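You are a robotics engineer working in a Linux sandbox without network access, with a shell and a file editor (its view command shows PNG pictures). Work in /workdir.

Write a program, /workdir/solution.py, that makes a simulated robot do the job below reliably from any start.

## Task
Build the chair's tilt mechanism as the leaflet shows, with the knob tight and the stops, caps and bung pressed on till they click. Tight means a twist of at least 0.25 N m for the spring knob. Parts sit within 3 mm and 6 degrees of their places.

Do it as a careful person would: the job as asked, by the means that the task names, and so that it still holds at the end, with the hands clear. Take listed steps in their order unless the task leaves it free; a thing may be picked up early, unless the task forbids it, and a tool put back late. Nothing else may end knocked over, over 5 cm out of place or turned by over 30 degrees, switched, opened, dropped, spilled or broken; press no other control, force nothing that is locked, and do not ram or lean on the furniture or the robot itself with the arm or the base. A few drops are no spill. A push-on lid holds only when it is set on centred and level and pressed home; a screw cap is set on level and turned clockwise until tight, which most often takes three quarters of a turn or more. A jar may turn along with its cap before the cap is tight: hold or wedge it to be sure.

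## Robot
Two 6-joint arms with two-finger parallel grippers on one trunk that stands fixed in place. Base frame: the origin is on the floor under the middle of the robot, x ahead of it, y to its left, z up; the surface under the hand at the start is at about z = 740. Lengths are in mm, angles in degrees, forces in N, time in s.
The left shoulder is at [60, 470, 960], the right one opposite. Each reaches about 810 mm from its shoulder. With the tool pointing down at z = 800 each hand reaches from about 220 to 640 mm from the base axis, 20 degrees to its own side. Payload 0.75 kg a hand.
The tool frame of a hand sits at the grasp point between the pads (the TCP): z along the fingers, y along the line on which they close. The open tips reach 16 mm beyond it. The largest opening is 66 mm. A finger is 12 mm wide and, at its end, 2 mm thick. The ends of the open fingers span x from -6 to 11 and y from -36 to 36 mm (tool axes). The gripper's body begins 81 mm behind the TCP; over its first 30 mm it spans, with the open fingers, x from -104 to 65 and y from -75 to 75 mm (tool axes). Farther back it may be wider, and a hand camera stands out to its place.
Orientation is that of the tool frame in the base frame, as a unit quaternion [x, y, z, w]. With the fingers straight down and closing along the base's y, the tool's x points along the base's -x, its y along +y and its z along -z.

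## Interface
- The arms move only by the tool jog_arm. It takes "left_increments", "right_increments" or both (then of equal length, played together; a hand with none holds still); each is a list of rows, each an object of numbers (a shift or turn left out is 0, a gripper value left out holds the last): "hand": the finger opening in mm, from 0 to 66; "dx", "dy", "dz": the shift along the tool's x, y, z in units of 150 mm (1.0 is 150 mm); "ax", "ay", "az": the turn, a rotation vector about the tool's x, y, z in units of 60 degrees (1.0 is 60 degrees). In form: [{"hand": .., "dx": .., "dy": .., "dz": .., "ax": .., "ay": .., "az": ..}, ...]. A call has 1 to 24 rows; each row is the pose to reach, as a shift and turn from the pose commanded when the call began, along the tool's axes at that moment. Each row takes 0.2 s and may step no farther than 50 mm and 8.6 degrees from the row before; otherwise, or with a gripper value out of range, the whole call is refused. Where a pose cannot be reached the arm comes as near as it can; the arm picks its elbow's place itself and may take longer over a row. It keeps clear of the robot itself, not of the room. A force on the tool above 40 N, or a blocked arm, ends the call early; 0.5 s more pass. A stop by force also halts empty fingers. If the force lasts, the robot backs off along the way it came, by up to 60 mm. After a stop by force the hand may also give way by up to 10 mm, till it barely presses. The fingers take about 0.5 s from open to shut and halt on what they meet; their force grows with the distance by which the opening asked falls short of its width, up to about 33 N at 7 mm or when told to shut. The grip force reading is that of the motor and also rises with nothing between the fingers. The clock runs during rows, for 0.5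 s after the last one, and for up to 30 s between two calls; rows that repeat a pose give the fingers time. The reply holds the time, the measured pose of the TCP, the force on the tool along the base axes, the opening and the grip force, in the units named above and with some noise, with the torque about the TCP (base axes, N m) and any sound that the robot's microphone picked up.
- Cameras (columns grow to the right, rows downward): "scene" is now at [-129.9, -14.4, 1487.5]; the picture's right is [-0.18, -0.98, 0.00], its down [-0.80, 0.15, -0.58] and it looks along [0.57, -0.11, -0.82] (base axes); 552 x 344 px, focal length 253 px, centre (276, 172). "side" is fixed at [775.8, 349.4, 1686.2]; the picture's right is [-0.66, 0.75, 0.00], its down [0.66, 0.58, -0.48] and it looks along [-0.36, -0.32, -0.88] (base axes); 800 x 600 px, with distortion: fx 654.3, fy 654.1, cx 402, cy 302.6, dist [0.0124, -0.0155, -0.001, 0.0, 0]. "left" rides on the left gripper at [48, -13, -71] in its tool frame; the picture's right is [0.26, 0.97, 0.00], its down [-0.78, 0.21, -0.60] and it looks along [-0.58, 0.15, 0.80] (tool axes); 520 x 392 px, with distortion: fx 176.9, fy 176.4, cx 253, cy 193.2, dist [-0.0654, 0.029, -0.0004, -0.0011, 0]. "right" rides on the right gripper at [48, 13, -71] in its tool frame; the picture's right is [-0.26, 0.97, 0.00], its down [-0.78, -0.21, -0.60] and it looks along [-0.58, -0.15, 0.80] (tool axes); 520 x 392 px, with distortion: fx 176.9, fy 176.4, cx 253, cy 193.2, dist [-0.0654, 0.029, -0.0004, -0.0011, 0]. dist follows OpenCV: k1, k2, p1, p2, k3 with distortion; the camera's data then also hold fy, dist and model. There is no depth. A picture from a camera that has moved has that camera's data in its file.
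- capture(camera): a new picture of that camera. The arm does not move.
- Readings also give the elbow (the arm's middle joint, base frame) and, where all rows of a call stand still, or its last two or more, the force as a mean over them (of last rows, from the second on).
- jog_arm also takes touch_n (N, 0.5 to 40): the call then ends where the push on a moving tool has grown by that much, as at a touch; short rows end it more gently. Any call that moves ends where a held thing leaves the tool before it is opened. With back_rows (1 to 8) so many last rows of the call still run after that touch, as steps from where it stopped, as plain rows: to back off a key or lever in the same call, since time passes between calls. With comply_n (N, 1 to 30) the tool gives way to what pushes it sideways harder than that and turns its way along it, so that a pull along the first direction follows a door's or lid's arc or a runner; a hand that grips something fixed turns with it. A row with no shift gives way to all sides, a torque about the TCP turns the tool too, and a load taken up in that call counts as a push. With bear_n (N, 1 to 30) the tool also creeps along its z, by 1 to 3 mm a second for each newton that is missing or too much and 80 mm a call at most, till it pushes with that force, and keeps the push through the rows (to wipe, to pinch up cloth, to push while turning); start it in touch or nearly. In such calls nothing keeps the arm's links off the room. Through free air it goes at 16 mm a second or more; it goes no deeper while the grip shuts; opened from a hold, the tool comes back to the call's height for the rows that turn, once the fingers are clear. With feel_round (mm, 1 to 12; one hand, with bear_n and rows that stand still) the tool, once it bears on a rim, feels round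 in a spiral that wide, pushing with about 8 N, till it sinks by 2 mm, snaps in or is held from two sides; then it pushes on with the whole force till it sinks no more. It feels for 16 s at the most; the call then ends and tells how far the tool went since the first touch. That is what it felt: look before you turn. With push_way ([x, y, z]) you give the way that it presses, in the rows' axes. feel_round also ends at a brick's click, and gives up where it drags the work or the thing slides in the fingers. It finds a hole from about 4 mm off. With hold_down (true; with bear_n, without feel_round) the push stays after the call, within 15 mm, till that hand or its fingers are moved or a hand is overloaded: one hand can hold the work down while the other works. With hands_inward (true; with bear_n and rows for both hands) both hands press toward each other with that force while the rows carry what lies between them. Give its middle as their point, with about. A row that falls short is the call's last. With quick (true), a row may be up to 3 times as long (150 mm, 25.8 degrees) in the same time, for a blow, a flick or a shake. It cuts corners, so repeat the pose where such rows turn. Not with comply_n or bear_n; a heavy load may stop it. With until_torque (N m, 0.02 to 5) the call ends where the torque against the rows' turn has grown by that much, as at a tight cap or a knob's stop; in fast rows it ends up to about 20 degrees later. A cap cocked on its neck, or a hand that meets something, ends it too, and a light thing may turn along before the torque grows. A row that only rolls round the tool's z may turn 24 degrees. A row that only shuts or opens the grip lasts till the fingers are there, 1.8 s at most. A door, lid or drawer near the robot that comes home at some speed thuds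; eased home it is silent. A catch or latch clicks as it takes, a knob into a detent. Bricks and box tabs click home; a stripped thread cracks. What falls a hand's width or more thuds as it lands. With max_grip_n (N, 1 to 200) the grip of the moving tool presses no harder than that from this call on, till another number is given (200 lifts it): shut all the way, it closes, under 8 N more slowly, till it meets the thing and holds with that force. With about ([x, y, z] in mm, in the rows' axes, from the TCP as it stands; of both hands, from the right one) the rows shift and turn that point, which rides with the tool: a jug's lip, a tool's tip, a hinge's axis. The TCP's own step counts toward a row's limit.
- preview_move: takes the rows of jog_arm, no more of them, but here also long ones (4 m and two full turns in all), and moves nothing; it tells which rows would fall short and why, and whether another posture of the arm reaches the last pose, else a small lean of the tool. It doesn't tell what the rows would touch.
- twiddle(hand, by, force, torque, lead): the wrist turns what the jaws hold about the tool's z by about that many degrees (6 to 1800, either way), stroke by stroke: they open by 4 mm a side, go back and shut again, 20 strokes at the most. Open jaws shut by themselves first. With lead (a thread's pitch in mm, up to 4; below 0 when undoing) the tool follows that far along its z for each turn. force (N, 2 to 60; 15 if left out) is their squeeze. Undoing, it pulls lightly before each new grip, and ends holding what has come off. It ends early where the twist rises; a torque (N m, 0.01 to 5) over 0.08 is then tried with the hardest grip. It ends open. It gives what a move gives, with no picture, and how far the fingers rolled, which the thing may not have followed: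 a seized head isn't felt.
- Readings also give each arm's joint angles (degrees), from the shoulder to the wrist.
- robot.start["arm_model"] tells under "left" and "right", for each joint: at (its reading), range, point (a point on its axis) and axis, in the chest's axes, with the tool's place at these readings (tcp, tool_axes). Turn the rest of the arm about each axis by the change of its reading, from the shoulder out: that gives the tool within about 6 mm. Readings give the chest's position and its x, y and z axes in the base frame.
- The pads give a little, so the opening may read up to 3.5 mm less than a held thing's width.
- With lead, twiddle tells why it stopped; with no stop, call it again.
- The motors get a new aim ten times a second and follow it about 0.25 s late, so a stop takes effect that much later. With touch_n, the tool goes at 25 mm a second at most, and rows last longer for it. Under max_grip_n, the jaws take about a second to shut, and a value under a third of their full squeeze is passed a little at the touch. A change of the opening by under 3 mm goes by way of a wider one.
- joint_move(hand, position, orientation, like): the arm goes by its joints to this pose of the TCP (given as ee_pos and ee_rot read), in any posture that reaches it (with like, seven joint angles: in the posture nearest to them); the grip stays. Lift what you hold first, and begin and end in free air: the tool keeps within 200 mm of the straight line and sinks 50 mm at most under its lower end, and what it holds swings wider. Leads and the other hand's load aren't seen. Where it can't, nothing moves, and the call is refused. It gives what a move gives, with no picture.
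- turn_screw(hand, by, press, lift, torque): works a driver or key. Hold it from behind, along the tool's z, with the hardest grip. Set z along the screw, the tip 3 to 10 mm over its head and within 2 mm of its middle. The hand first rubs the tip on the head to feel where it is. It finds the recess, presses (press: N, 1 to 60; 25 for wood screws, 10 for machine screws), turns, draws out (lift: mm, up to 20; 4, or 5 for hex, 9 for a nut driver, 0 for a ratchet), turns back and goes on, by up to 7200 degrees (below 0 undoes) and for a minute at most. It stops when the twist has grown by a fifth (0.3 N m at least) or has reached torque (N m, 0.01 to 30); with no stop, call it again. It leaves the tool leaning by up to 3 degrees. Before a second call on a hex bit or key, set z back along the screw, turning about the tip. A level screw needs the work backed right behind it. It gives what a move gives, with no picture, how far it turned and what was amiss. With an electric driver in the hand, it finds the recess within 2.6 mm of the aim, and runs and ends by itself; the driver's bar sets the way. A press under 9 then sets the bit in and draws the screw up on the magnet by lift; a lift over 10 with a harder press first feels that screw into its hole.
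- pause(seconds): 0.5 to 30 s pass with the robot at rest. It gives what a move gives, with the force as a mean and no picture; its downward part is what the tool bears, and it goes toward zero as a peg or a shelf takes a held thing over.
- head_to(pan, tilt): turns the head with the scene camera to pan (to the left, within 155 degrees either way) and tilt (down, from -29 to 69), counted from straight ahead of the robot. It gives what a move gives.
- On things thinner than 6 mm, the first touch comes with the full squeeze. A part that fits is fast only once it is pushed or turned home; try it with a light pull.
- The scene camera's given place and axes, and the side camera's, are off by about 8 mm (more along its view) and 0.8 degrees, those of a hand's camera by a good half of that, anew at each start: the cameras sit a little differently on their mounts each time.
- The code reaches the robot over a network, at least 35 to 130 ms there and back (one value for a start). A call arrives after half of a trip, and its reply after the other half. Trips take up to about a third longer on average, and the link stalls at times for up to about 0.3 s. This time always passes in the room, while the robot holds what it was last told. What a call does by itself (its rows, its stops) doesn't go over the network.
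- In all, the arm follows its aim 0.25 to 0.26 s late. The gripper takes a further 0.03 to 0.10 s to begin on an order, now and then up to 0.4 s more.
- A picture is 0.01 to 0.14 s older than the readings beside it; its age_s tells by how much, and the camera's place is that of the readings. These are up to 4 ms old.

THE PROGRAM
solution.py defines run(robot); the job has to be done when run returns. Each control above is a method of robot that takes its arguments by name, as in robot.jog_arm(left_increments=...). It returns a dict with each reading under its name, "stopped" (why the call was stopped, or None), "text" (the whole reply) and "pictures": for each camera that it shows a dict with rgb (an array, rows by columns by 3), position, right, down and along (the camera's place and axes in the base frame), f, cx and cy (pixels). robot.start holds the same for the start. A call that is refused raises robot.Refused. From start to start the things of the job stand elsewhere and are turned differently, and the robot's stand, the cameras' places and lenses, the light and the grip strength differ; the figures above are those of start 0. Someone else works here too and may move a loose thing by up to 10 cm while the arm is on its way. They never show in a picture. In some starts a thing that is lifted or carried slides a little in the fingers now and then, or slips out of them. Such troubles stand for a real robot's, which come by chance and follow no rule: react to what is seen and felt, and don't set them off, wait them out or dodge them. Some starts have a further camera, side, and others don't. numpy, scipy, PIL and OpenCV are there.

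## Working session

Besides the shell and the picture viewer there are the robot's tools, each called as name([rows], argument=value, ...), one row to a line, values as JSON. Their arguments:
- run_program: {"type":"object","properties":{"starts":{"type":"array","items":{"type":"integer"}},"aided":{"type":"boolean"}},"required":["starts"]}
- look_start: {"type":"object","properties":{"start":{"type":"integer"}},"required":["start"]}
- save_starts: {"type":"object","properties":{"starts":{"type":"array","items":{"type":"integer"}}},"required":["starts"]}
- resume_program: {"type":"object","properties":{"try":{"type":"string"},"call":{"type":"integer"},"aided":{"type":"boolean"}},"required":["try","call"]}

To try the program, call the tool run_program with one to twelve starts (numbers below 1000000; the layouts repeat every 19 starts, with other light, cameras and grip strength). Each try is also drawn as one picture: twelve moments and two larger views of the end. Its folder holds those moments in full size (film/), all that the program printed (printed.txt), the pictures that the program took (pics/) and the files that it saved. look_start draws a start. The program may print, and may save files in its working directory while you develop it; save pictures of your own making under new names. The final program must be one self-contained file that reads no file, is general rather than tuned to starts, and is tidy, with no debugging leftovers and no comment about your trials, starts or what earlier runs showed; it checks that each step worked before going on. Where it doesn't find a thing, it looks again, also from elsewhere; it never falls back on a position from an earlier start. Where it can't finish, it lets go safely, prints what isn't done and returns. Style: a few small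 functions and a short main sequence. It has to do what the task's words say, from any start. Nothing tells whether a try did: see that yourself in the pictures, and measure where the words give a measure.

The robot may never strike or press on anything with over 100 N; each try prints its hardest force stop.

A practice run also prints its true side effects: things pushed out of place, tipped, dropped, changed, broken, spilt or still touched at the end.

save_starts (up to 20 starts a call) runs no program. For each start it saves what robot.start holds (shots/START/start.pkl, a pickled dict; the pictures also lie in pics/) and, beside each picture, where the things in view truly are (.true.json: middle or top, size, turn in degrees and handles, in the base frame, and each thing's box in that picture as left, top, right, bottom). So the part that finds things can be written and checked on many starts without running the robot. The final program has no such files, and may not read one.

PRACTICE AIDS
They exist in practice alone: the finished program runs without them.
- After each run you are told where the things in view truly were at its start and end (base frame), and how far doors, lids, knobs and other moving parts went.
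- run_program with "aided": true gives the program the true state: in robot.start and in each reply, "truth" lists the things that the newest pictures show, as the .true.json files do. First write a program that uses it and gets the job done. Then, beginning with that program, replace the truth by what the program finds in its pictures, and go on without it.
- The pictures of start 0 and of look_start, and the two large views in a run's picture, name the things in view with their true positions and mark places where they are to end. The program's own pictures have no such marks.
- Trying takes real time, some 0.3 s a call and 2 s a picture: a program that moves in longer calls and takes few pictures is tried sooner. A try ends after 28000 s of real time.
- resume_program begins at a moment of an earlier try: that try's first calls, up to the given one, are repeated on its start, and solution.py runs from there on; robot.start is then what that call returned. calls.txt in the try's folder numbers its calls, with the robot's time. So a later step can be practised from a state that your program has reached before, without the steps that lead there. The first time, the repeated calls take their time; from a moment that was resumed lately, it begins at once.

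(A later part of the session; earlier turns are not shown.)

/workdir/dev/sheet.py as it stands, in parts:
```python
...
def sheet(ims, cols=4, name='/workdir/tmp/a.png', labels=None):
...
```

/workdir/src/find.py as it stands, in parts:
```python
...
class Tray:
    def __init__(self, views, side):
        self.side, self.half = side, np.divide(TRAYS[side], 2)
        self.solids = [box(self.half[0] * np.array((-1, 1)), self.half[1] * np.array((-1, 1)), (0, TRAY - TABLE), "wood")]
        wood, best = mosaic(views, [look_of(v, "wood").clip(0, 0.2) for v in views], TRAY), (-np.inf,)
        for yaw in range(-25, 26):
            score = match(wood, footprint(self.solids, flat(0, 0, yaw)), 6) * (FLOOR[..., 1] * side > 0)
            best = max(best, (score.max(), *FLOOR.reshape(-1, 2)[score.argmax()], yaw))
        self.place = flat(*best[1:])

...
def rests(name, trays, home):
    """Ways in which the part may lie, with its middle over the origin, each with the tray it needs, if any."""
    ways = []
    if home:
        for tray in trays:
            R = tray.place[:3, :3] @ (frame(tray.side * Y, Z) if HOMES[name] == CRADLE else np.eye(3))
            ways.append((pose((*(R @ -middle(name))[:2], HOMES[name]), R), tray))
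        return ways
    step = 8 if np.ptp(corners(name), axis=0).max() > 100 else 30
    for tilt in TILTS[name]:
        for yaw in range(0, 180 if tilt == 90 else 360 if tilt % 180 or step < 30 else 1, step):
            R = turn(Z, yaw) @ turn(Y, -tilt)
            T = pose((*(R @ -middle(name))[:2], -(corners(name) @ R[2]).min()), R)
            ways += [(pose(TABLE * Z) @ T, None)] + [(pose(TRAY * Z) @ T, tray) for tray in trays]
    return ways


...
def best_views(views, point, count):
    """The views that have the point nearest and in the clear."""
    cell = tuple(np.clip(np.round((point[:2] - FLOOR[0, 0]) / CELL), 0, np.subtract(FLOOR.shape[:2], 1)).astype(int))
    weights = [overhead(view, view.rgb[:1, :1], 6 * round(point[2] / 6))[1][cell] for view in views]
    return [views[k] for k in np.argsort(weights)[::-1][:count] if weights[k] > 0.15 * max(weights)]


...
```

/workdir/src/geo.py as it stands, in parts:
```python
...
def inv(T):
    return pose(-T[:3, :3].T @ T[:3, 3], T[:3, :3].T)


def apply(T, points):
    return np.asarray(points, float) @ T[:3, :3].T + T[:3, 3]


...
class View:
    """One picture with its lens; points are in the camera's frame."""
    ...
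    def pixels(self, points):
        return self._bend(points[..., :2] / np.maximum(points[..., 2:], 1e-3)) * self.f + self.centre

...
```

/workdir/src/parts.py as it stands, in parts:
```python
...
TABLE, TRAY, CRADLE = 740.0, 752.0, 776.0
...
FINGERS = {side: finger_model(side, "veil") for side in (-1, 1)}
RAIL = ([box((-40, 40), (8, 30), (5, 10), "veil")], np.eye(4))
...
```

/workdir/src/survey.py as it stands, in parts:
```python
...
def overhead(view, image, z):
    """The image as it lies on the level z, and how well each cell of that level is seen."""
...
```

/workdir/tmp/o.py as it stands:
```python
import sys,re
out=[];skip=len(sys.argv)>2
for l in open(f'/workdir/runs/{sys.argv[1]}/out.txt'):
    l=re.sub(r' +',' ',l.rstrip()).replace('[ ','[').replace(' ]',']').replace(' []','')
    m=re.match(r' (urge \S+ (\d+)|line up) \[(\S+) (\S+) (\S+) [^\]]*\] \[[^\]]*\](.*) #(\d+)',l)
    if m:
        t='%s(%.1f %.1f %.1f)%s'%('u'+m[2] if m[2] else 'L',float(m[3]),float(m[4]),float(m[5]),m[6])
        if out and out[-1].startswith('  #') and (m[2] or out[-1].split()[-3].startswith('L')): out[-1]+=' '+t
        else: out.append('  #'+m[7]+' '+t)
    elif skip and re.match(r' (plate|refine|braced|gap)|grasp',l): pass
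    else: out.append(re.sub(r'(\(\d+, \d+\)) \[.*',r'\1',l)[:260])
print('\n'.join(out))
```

```bash
cd /workdir/tmp; cat > load.py <<'E'
import sys,glob,pickle;sys.path.insert(0,'/workdir/src');sys.path.append('/workdir/dev')
from find import *
from sheet import sheet
def view_of(p):
    v=View.__new__(View);rgb,v.f,v.centre,v.dist,v.place,Ts,v.q,v.white=p
    v.rgb=rgb.astype(np.float32);v.maps={};v.veils=[(FINGERS[k],T) for k,T in zip((-1,1),Ts)]+[RAIL];return v
def load(path):
    plate,views,close,truth=pickle.load(open(path+'/views.pkl','rb'))
    return plate,[view_of(p) for p in views],[(n,s,[view_of(p) for p in V],t,u) for n,s,V,t,u in close],truth
def picture(views,z=TRAY,p=3):
    S=W=0
    for v in views:
        im,w=overhead(v,v.rgb,z);w=w**p;S=S+im*w[...,None];W=W+w
    return (S/(W[...,None]+1e-12)).astype(np.uint8)[::-1,::-1]
E
sed -i 's/np.ptp(corners(name), axis=0).max() > 100/np.ptp(corners(name), axis=0).max() > 100/; s/flat(0, 0, yaw)), 6)/flat(0, 0, yaw)), 6)/; s/self.place = flat(\*best\[1:\])/self.place = flat(*best[1:], TABLE)/' ../src/find.py; cat ../dev/sheet.py; python - <<'E'
from load import *
import pickle
st,log,_=pickle.load(open('/workdir/runs/041_start22/log.pkl','rb'))
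plate,views,close,truth=load('/workdir/runs/041_start22')
ims=[]
for c in ((302,376,770),(324,-281,770),(547,388,770)):
    for v in best_views(views,np.array(c,float),2):
        u=v.pixels(apply(inv(v.place),c)).astype(int);u=np.clip(u,(110,90),(410,302))
        ims.append(cv2.resize((255*(v.rgb[u[1]-90:u[1]+90,u[0]-110:u[0]+110]/255)**.7).astype(np.uint8),None,fx=2.5,fy=2.5,interpolation=cv2.INTER_CUBIC))
sheet(ims,3)
E
```

```text
import sys, pickle, numpy as np, cv2
def pics(run):
    st,log=pickle.load(open(f'/workdir/runs/{run}/log.pkl','rb'))
    return [list(o['pictures'].values())[0] for n,k,o in log if n=='capture']
def sheet(ims, cols=4, name='/workdir/tmp/a.png', labels=None):
    H=max(i.shape[0] for i in ims);W=max(i.shape[1] for i in ims)
    rows=(len(ims)+cols-1)//cols
    S=np.zeros((rows*H,cols*W,3),np.uint8)
    for j,i in enumerate(ims):
        i=np.ascontiguousarray(i).copy()
        if labels is not None: cv2.putText(i,str(labels[j]),(4,18),0,0.6,(0,255,255),2)
        S[j//cols*H:j//cols*H+i.shape[0],j%cols*W:j%cols*W+i.shape[1]]=i
    cv2.imwrite(name,S[...,::-1])
def gam(im,g=0.6): return (255*(im/255.)**g).astype(np.uint8)
```

View /workdir/tmp/a.png

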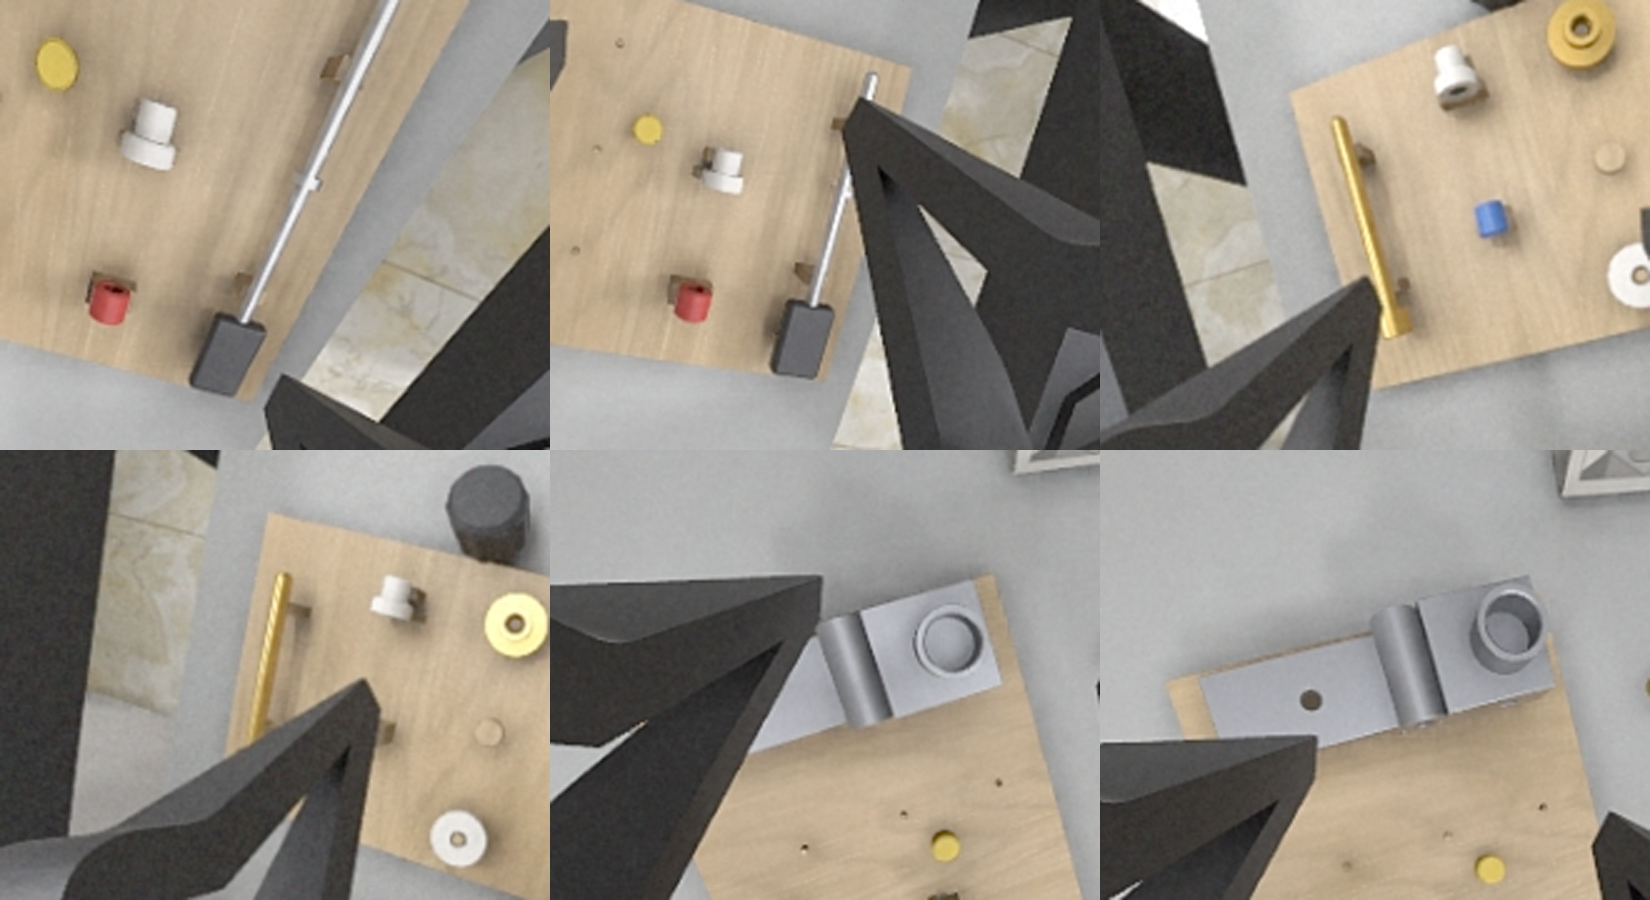

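```bash
cd /workdir; python tmp/o.py 036_start15 | cut -c1-230 | head -48; python tmp/o.py 038_start15 | cut -c1-200 | tail -12; python tmp/o.py 033_start15 | cut -c1-420 | head -40
```

```text
J6 147.17865580620995 1.0 [-175. 175.] [50.47 52.29 47.07 -1.87 79.31 -139.99]
===== knob right 0.9074961436545084 [0. 0. 31. 142.8 109.58 0.]
 refine knob [2.65 1.58 0.58 -0.02 0. -0.] (143, 172)
grasp knob off [-0.19 -0.37 -0.39 0.12 -0.12 -0.17]
 gap 47.9 47.9
 plate [-0.25 -0.03 0.1 -0.25 -0.12 0.14] (204, 221)
 refine knob [0.72 0.16 -1.04 0. -0.23 -0.] (56, 81)
  #692 L(1.7 0.4 15.0) L(1.0 -0.9 19.6) L(-0.1 -2.1 16.3) L(0.5 -3.4 19.1)
 plate [0.52 -0.42 0.27 -0.35 -0.25 -0.03] (210, 219)
 refine knob [-0.45 -0.01 -0.3 0. -0.08 -0.] (42, 83)
 offered [-0.19 -4.06 18.29 -0.11 -0.22 -0.05] [-7.8, -9.7, -0.1] #696
  #697 L(-1.9 3.2 20.2) L(1.6 0.4 14.2) L(1.5 0.0 14.2) L(-0.5 -1.0 21.9) u2(0.8 -4.2 14.3) u2(-0.2 -2.1 13.9) u4(-0.1 -2.2 13.9)
CHECKPOINT 703 knob on
 roll [-3.41 -0.53 14.09 0.2 0.17 -47.66] [0.9, 2.0, 10.0] #704
[-0.08, 0.12, 0.1]
 roll [-3.44 1.11 14.27 0.18 0.55 -95.27] [3.2, 3.1, 10.0] #705
[-0.01, 0.1, 0.08]
 roll [-0.66 2.07 13.95 0.11 0.76 -143.53] [4.2, 2.4, 8.6] #706
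[0.05, 0.0, 0.1]
 roll [-1.18 -0.03 10.01 0.12 0.09 168.71] [4.0, 2.7, 7.5] #707
[-0.1, 0.1, 0.09]
 roll [-1.68 0.72 9.69 0.41 -0.18 120.51] [0.8, 1.7, 3.5] #708
[-0.19, 0.34, 0.15]
 roll [-1.38 1.98 9.58 0.5 -0.09 72.4] [2.6, 2.8, 3.3] #709
[0.11, -0.02, 0.12]
 relaxed [-1.32 1.96 9.6 0.18 -0.1 72.33] [4.2, 6.0, 1.5] #710
 pulled [-1.27 1.5 10.03 -0.16 -0.1 72.35] [-12.7, -15.5, -15.1] #711
 relaxed [-1.41 1.81 9.73 -0.09 -0.05 72.34] [-5.6, -6.9, -2.5] #712
CHECKPOINT 712 knob started
 twiddle [-1.91 2.45 -14.57 -0.92 1.67 43.64] [6.5, 9.5, 0.2] ['fingers rolled: 3.0', 'strokes: 3', 'stopped: the arm has no room for the strokes'] #713
['fingers rolled: 3.0', 'strokes: 3', 'stopped: the arm has no room for the strokes']
{'name': 'spring knob', 'centre': [432.0, -36.0, 844.0], 'size': [47.0, 47.0, 33.0], 'yaw': -73.0, 'tilt': 0, 'foot_top_z': [827.0, 860.0]}
 plate [-0.33 1.17 0.02 -0. -0.49 -0.05] (165, 194)
 refine knob [-0.6 0.13 0.16 0.01 0.08 -0.] (14, 109)
 seen [-1.47 1.52 -15.07 -0.88 2.12 43.69] [6.5, 9.5, 0.2] ['fingers rolled: 3.0', 'strokes: 3', 'stopped: the arm has no room for the strokes'] #715
5 2 100 46.6 [1.38 -0.57 28.88] 0.16
 plate [-0.48 0.91 -0.13 -0.13 -0.08 -0.03] (225, 232)
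{'name': 'spring knob', 'centre': [433.0, -36.0, 836.0], 'size': [47.0, 47.0, 33.0], 'yaw': -71.0, 'tilt': 0, 'foot_top_z': [820.0, 853.0]} -82.0 {'name': 'thrust washer', 'centre': [433.0, -35.0, 817
 land [-1.47 -2.05 -2.07 -0.27 0.31 0.11] [-0.04 -0.25 0.88 0.06 -0.23 -0.16] [3.2, 1.9, 0.4]
 land [1.06 1.52 3.78 0.01 -0.08 0.05] [0.04 0.36 -1.43 -0.05 1. -0.01] [-5.1, -7.7, 0.2]
 land [1.58 1.63 -0.93 0.32 -0.14 0.12] [-0.05 0.4 -0.59 0.11 -0.14 -0.18] [2.8, 1.6, 1.2]
 land [-0.84 0.43 1.09 0.22 0.03 -0.] [0.03 -0.29 0.35 0.17 -0.21 0.01] [3.5, 2.9, 2.1]
6 0 100 46.6 [0.28 -0.74 30.89] 0.08
6 1 100 46.6 [0.33 -0.45 30.57] 0.3
6 2 56 46.8 [-1.51 -1.75 30.56] -0.45 ['stopped in row 6 (right hand): the torque grew by the amount asked; the commanded pose is now the measured one']
CHECKPOINT 785 tight
{'name': 'spring knob', 'centre': [432.0, -36.0, 835.0], 'size': [47.0, 47.0, 33.0], 'yaw': 39.0, 'tilt': 0, 'foot_top_z': [819.0, 852.0]} -82.0 {'name': 'thrust washer', 'centre': [433.0, -35.0, 816.
===== bush right 5.497046977004715 [7.94 0. 30.59 159.66 0. -83.11]
brace left 2.2039507034269112 (-62, 18, 4) 240 0
 plate [-1.44 0.04 0.26 0.04 0.13 0.07] (151, 158)
 braced [-1.94 0.93 0.47 0.27 0.28 -0.06] [-0.1, 0.6, 27.6]
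 refine bush [2.89 1.38 0.16 -0.01 -0. 0.41] (90, 99)
grasp bush off [-0.1 1.15 -0.8 0.06 -0.16 0.24]
 gap 22.3 22.3
 plate [1.65 -0.18 0.2 0.15 -0.36 -0.24] (133, 150)
 refine bush [1.29 -0.15 -0.47 0.02 0.49 -0.03] (60, 82)
  #250 L(-1.7 -0.3 20.4) L(0.3 -1.4 20.6) L(0.3 1.0 19.1) L(0.7 -0.1 18.6)
 plate [0.16 -0.01 0.35 0.15 -0.41 -0.04] (129, 147)
 refine bush [1.34 -0.09 -0.79 0. 0.51 -0.] (58, 82)
 offered [0.77 -0.2 18.57 -0.24 -0.01 -0.12] [-5.3, -4.4, 2.4] #254
  #255 L(-0.2 -0.7 16.2) u0(-0.2 -0.7 14.1) u0(-1.0 -0.9 12.3) u0(-1.1 -0.8 12.4) u2(-1.2 -0.9 12.2) u4(-1.3 -0.8 12.1) u6(-1.2 -0.7 11.9)
  #262 L(0.9 0.5 17.6) u0(0.8 0.7 15.6) u0(-0.1 -0.9 12.9) u0(-1.3 -0.3 11.9) u0(-1.3 -0.3 11.9) u2(-1.4 -0.3 11.8) u4(-1.4 -0.2 11.7) u6(-1.4 -0.1 11.4)
  #270 L(1.2 -0.5 16.3) u0(0.9 -2.0 14.1) u0(0.0 -2.1 13.2) u0(-0.6 -2.7 13.1) u2(-0.8 -3.1 13.1) u4(-0.9 -3.1 13.1) u6(-1.0 -3.2 13.0)
  #277 L(-0.2 2.1 17.2) L(0.4 -0.3 16.5) u0(0.5 -2.0 14.2) u0(-0.8 -2.4 13.2) u0(-2.1 -3.4 13.3) u2(-2.4 -3.8 13.2) u4(-2.5 -4.0 13.2) u6(-2.6 -4.1 13.1)
  #285 L(0.8 0.2 15.7) L(-0.0 1.4 16.8) u0(0.8 1.2 13.8) u0(-0.1 0.6 12.5) u0(-0.3 0.5 12.2) u2(-0.5 0.4 12.0) u4(-0.8 0.4 9.7) u2(-0.6 0.3 6.9) u2(-0.8 0.3 4.0) u2(-0.8 0.2 1.5) u2(-0.6 0.3 -0.2) u2(-0.6 0.2 -0.2) u4(-0.8 0.1 -0.3) u6(-0.8 0.0 -0.4) u8(-1.0 -0.1 -0.6)
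 plate [-0.22 0.31 0.34 -0.1 -0.4 0.05] (76, 97)
 refine bush [0.4 -0.21 -0.23 -0.02 0.1 0.03] (29, 45)
 seen [-2.07 0.82 0.38 0.15 0.68 0.01] [3.3, 1.9, -1.8] #301
 plate [0.13 -0.25 0. 0.02 -0.45 0.04] (139, 158)
TRUE bush [-349.55 42.06 36.] 171.0 91 [764.0, 788.0] plate [386.0, -41.0, 786.0] -82.0
TRUE bush [44.01 -10.22 30.] 204.0 94 [757.0, 782.0] plate [386.0, -41.0, 786.0] -82.0
CHECKPOINT 305 bush
===== bush left 6.104593922808129 [9.48 0. 29.06 151.81 0. -96.71]
brace right 2.02819357042334 (62, 40, 4) 150 0
 plate [-0.25 -0.87 -0.5 0.57 0.1 0.19] (96, 116)
 braced [-0.46 -0.93 0.91 -0.33 0.24 0.17] [-2.3, -2.3, 23.9]
 refine bush [3.11 -0.71 -0.09 -0.03 0. -0.51] (85, 97)
grasp bush off [-0.24 -0.05 0.29 -0.04 -0.11 0.08]
 gap 22.3 22.3
 plate [-1.01 0.37 -0.24 0.31 0.33 0.02] (130, 155)
 refine bush [0.35 0.55 -0.77 -0.08 0.2 0.18] (60, 77)
  #326 L(-1.5 2.9 20.8) L(-1.3 1.5 20.1) L(-0.7 0.5 19.7)
 plate [-0.01 0.49 -0.31 -0.02 0.38 -0.01] (116, 137)
 refine bush [0.51 0.51 -0.53 -0.11 0.13 0.23] (59, 71)
 offered [-0.95 -0.13 19.43 0.01 0.06 -0.12] [-5.4, 6.6, 2.8] #329
  #330 L(-0.6 -0.4 17.9) u0(-0.9 -0.2 14.9) u0(-1.7 -0.0 12.8) u0(-2.0 -0.1 12.7) u2(-2.0 -0.2 12.8) u4(-1.8 -0.5 12.5) u6(-1.7 -0.8 12.0)
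  #337 L(2.4 -0.1 17.3) L(0.4 0.8 15.6) u0(-0.7 0.1 13.4) u0(-1.6 -0.3 12.6) u2(-1.7 -0.3 12.6) u4(-1.4 -0.6 11.9) u6(-0.8 -1.6 6.4) u2(-0.8 -1.3 1.7) u2(-1.2 -1.1 -0.1) u2(-1.4 -1.1 -0.3) u4(-1.4 -1.0 -0.2) u6(-1.4 -1.0 -0.3) u8(-1.4 -0.9 -0.4)
```

```bash
cd /workdir; grep -n -A6 "def grasp_pose" lib/*.py | head -12; grep -l "relock" runs/0{09,10,11,12,13,14,15}_start15/out.txt | head; head -30 runs/015_start15/out.txt | cut -c1-220; cat tmp/dry.py | head -60; cat tmp/heard.py; python - <<'E'
import pickle,glob,collections,re
C=collections.Counter()
for f in glob.glob('runs/0[123]*/log.pkl'):
    try: log=pickle.load(open(f,'rb'))[1]
    except Exception: continue
    for n,k,o in log:
        for l in o['text'].split('\n'):
            if l and not l.startswith(('left_', 'right_', 'chest', 'head pan', 'time_s', 'left joints', 'right joints', 'stops so far')): C[re.sub(r'[-\d.]+','#',l)[:150]]+=1
for l,c in C.most_common(30): print(c,l)
E
```

```text
lib/skills.py:23:def grasp_pose(point, heading, pitch, depth):
lib/skills.py-24-    R = tool_axes(heading, pitch)
lib/skills.py-25-    return pose(point - R @ (3.3, 0, depth), R)
lib/skills.py-26-
lib/skills.py-27-
lib/skills.py-28-def pick(arm, name, part, spot, heading, pitch, depth, opening, spread, force=200):
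lib/skills.py-29-    T = grasp_pose(apply(part, spot), heading, pitch, depth)
runs/015_start15/out.txt
   relock [412.66 -14.31 740.25   0.47  -0.31 -90.15] (208, 243) ([410.0, -15.0, 786.0], -90.0, 0)
gap 13.9 [5.14, 5.85, 0.11]
   relock [390.77 -44.28 740.33   0.2   -0.15 -90.05] (256, 262) ([388.0, -45.0, 786.0], -90.0, 0)
   relock [390.92 -44.81 739.7    0.07  -0.39 -90.  ] (292, 292) ([388.0, -45.0, 786.0], -90.0, 0)
turn 30.0 [ 3.38 -4.    0.34 -0.05  0.55 -3.08] [-0.14, 0.02, -1.09] 66.0 [] ([393.0, -46.0, 786.0], -73.0, 0)
turn 60.0 [ 6.4  -4.7   1.42  0.11  0.38 -3.39] [0.21, 0.07, -1.08] 66.1 [] ([393.0, -42.0, 786.0], -44.0, 0)
turn 90.0 [10.93 -5.95  2.24  0.32 -0.13 -3.69] [0.26, 0.23, -1.27] 66.1 [] ([392.0, -40.0, 786.0], -14.0, 0)
turn 120.0 [12.45 -7.09  2.76  0.57  0.06 -4.55] [-0.07, -0.19, -1.21] 66.1 [] ([387.0, -42.0, 786.0], 14.0, 0)
   relock [388.75 -41.41 740.05   0.33  -0.04  14.49] (307, 307) ([387.0, -43.0, 786.0], 15.0, 0)
   relock [387.25 -42.28 739.5   -0.08   0.48  14.42] (287, 293) ([387.0, -43.0, 786.0], 15.0, 0)
turn -28.621898095030566 [-4.02  3.84  1.16 -0.25 -0.1   3.32] [0.05, -0.11, 1.1] 66.0 [] ([384.0, -37.0, 786.0], 0.0, 0)
turn -57.24379619006113 [-5.96  6.53  2.63  0.15 -0.23  3.33] [-0.01, 0.04, 1.16] 66.0 [] ([388.0, -36.0, 786.0], -28.0, 0)
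turn -85.8656942850917 [-7.35  7.59  3.28  0.38 -0.53  3.67] [-0.2, -0.13, 1.2] 66.0 [] ([391.0, -40.0, 786.0], -56.0, 0)
turn -114.48759238012227 [-9.3  12.62  5.36  0.71 -0.7   4.22] [-0.46, -0.13, 1.25] 66.0 [] ([391.0, -43.0, 786.0], -81.0, 0)
   relock [389.95 -41.51 739.96   0.18   0.41 -83.04] (292, 305) ([388.0, -43.0, 786.0], -83.0, 0)
CHECKPOINT 87 1
   refine stop [ 2.64  1.3  -0.05 -0.    0.    0.  ] (70, 70) [0.12 0.11 0.45 0.3  0.3  0.01]
grasp stop off [ 0.26 -0.99 -0.5   0.2  -0.05 -0.01]
   gap 16.8 32.4 []
   lifted gap 16.8 []
   refine stop [ 0.84 -0.18 -1.64 -0.54 -2.09 -0.21] (39, 45) [0.51 0.38 0.61 1.87 2.44 1.98]
   plate [-0.45  1.15  0.38  0.25  0.91  0.19] (138, 148) [0.13 0.11 0.11 0.12 0.21 0.05]
   before [ 0.6   0.65 11.05  0.13 -0.27 82.9 ] call 104
     9.5 [ 0.92 -0.3  11.29 -0.26 -0.07 83.01] [-0.1, -0.1, 2.5] []
     7 [-0.52 -0.52  6.9   0.1   0.21 82.9 ] [-2.6, 2.1, 3.8] []
     4.5 [-0.47 -0.38  5.47 -0.09  0.23 82.99] [-0.6, -0.8, 2.3] []
     2 [-0.24  0.18  3.74 -0.12 -0.04 83.14] [0.5, -1.5, 3.5] []
     0 [ 0.14 -0.02  2.74 -0.12 -0.05 83.1 ] [-4.8, 7.1, 5.3] ['heard: snap']
   refine stop [-0.86  0.92  0.54 -0.5  -3.11 -0.19] (44, 46) [0.45 0.34 0.71 1.75 1.85 1.96]
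   plate [-0.28 -0.09 -0.29 -0.04 -0.26  0.08] (91, 111) [0.28 0.13 0.37 0.21 0.2  0.13]
import sys,pickle,runpy
sys.path.insert(0,'/workdir')
g=runpy.run_path('/workdir/solution.py')
class R:
    start=pickle.load(open('/workdir/shots/15/start.pkl','rb')); Refused=Exception
tap=g['Tap'](R()); S=g['restore'](tap)
exec(sys.argv[1],g['run'].__globals__|dict(S=S))
import sys;sys.path.insert(0,'/workdir/lib')
from dbg import *
run=sys.argv[1];st,log,*base=pickle.load(open(f'/workdir/runs/{run}/log.pkl','rb'));b=base[0] if base else 0
for i,(n,k,o) in enumerate(log):
    e=[l[:150] for l in extra(o) if 'truth' not in l and 'picture' not in l]
    if any('heard' in l for l in e) or o['stopped']: print(i+b+1,n,o['time_s'],e)
498 taken
12 heard: snap
7 the left tool went since the first touch: [#, #, #]
5 stopped in row # (left hand): it sank and bears again, or is held from two sides; the commanded pose is now the measured one
3 stopped in row # (left hand): the force on the tool passed its limit at # N (the readings are from after the stop); the commanded pose is now the meas
3 fingers rolled: #
3 strokes: #
3 stopped in row # (right hand): the held thing left the tool; the commanded pose is now the measured one
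3 right hand out of reach, approached as far as the arm can: row # (row #: joint # at its end (# is at the shoulder); short by # mm and # degrees)
2 heard: pop
1 stopped in row # (right hand): the torque grew by the amount asked; the commanded pose is now the measured one
1 stopped: the grip shut on nothing
1 stopped: the jaws are shut, and hold nothing
1 stopped in row # (right hand): the force on the tool passed its limit at # N (the readings are from after the stop); the commanded pose is now the mea
1 heard: thud
1 the right tool went since the first touch: [#, #, #]
1 stopped in row # (right hand): it sank and bears again, or is held from two sides; the commanded pose is now the measured one
1 stopped: the arm has no room for the strokes
1 stopped in row # (left hand): the force on the tool passed its limit at # N (the readings are from after the stop) (hand on the other arm); the comman
```

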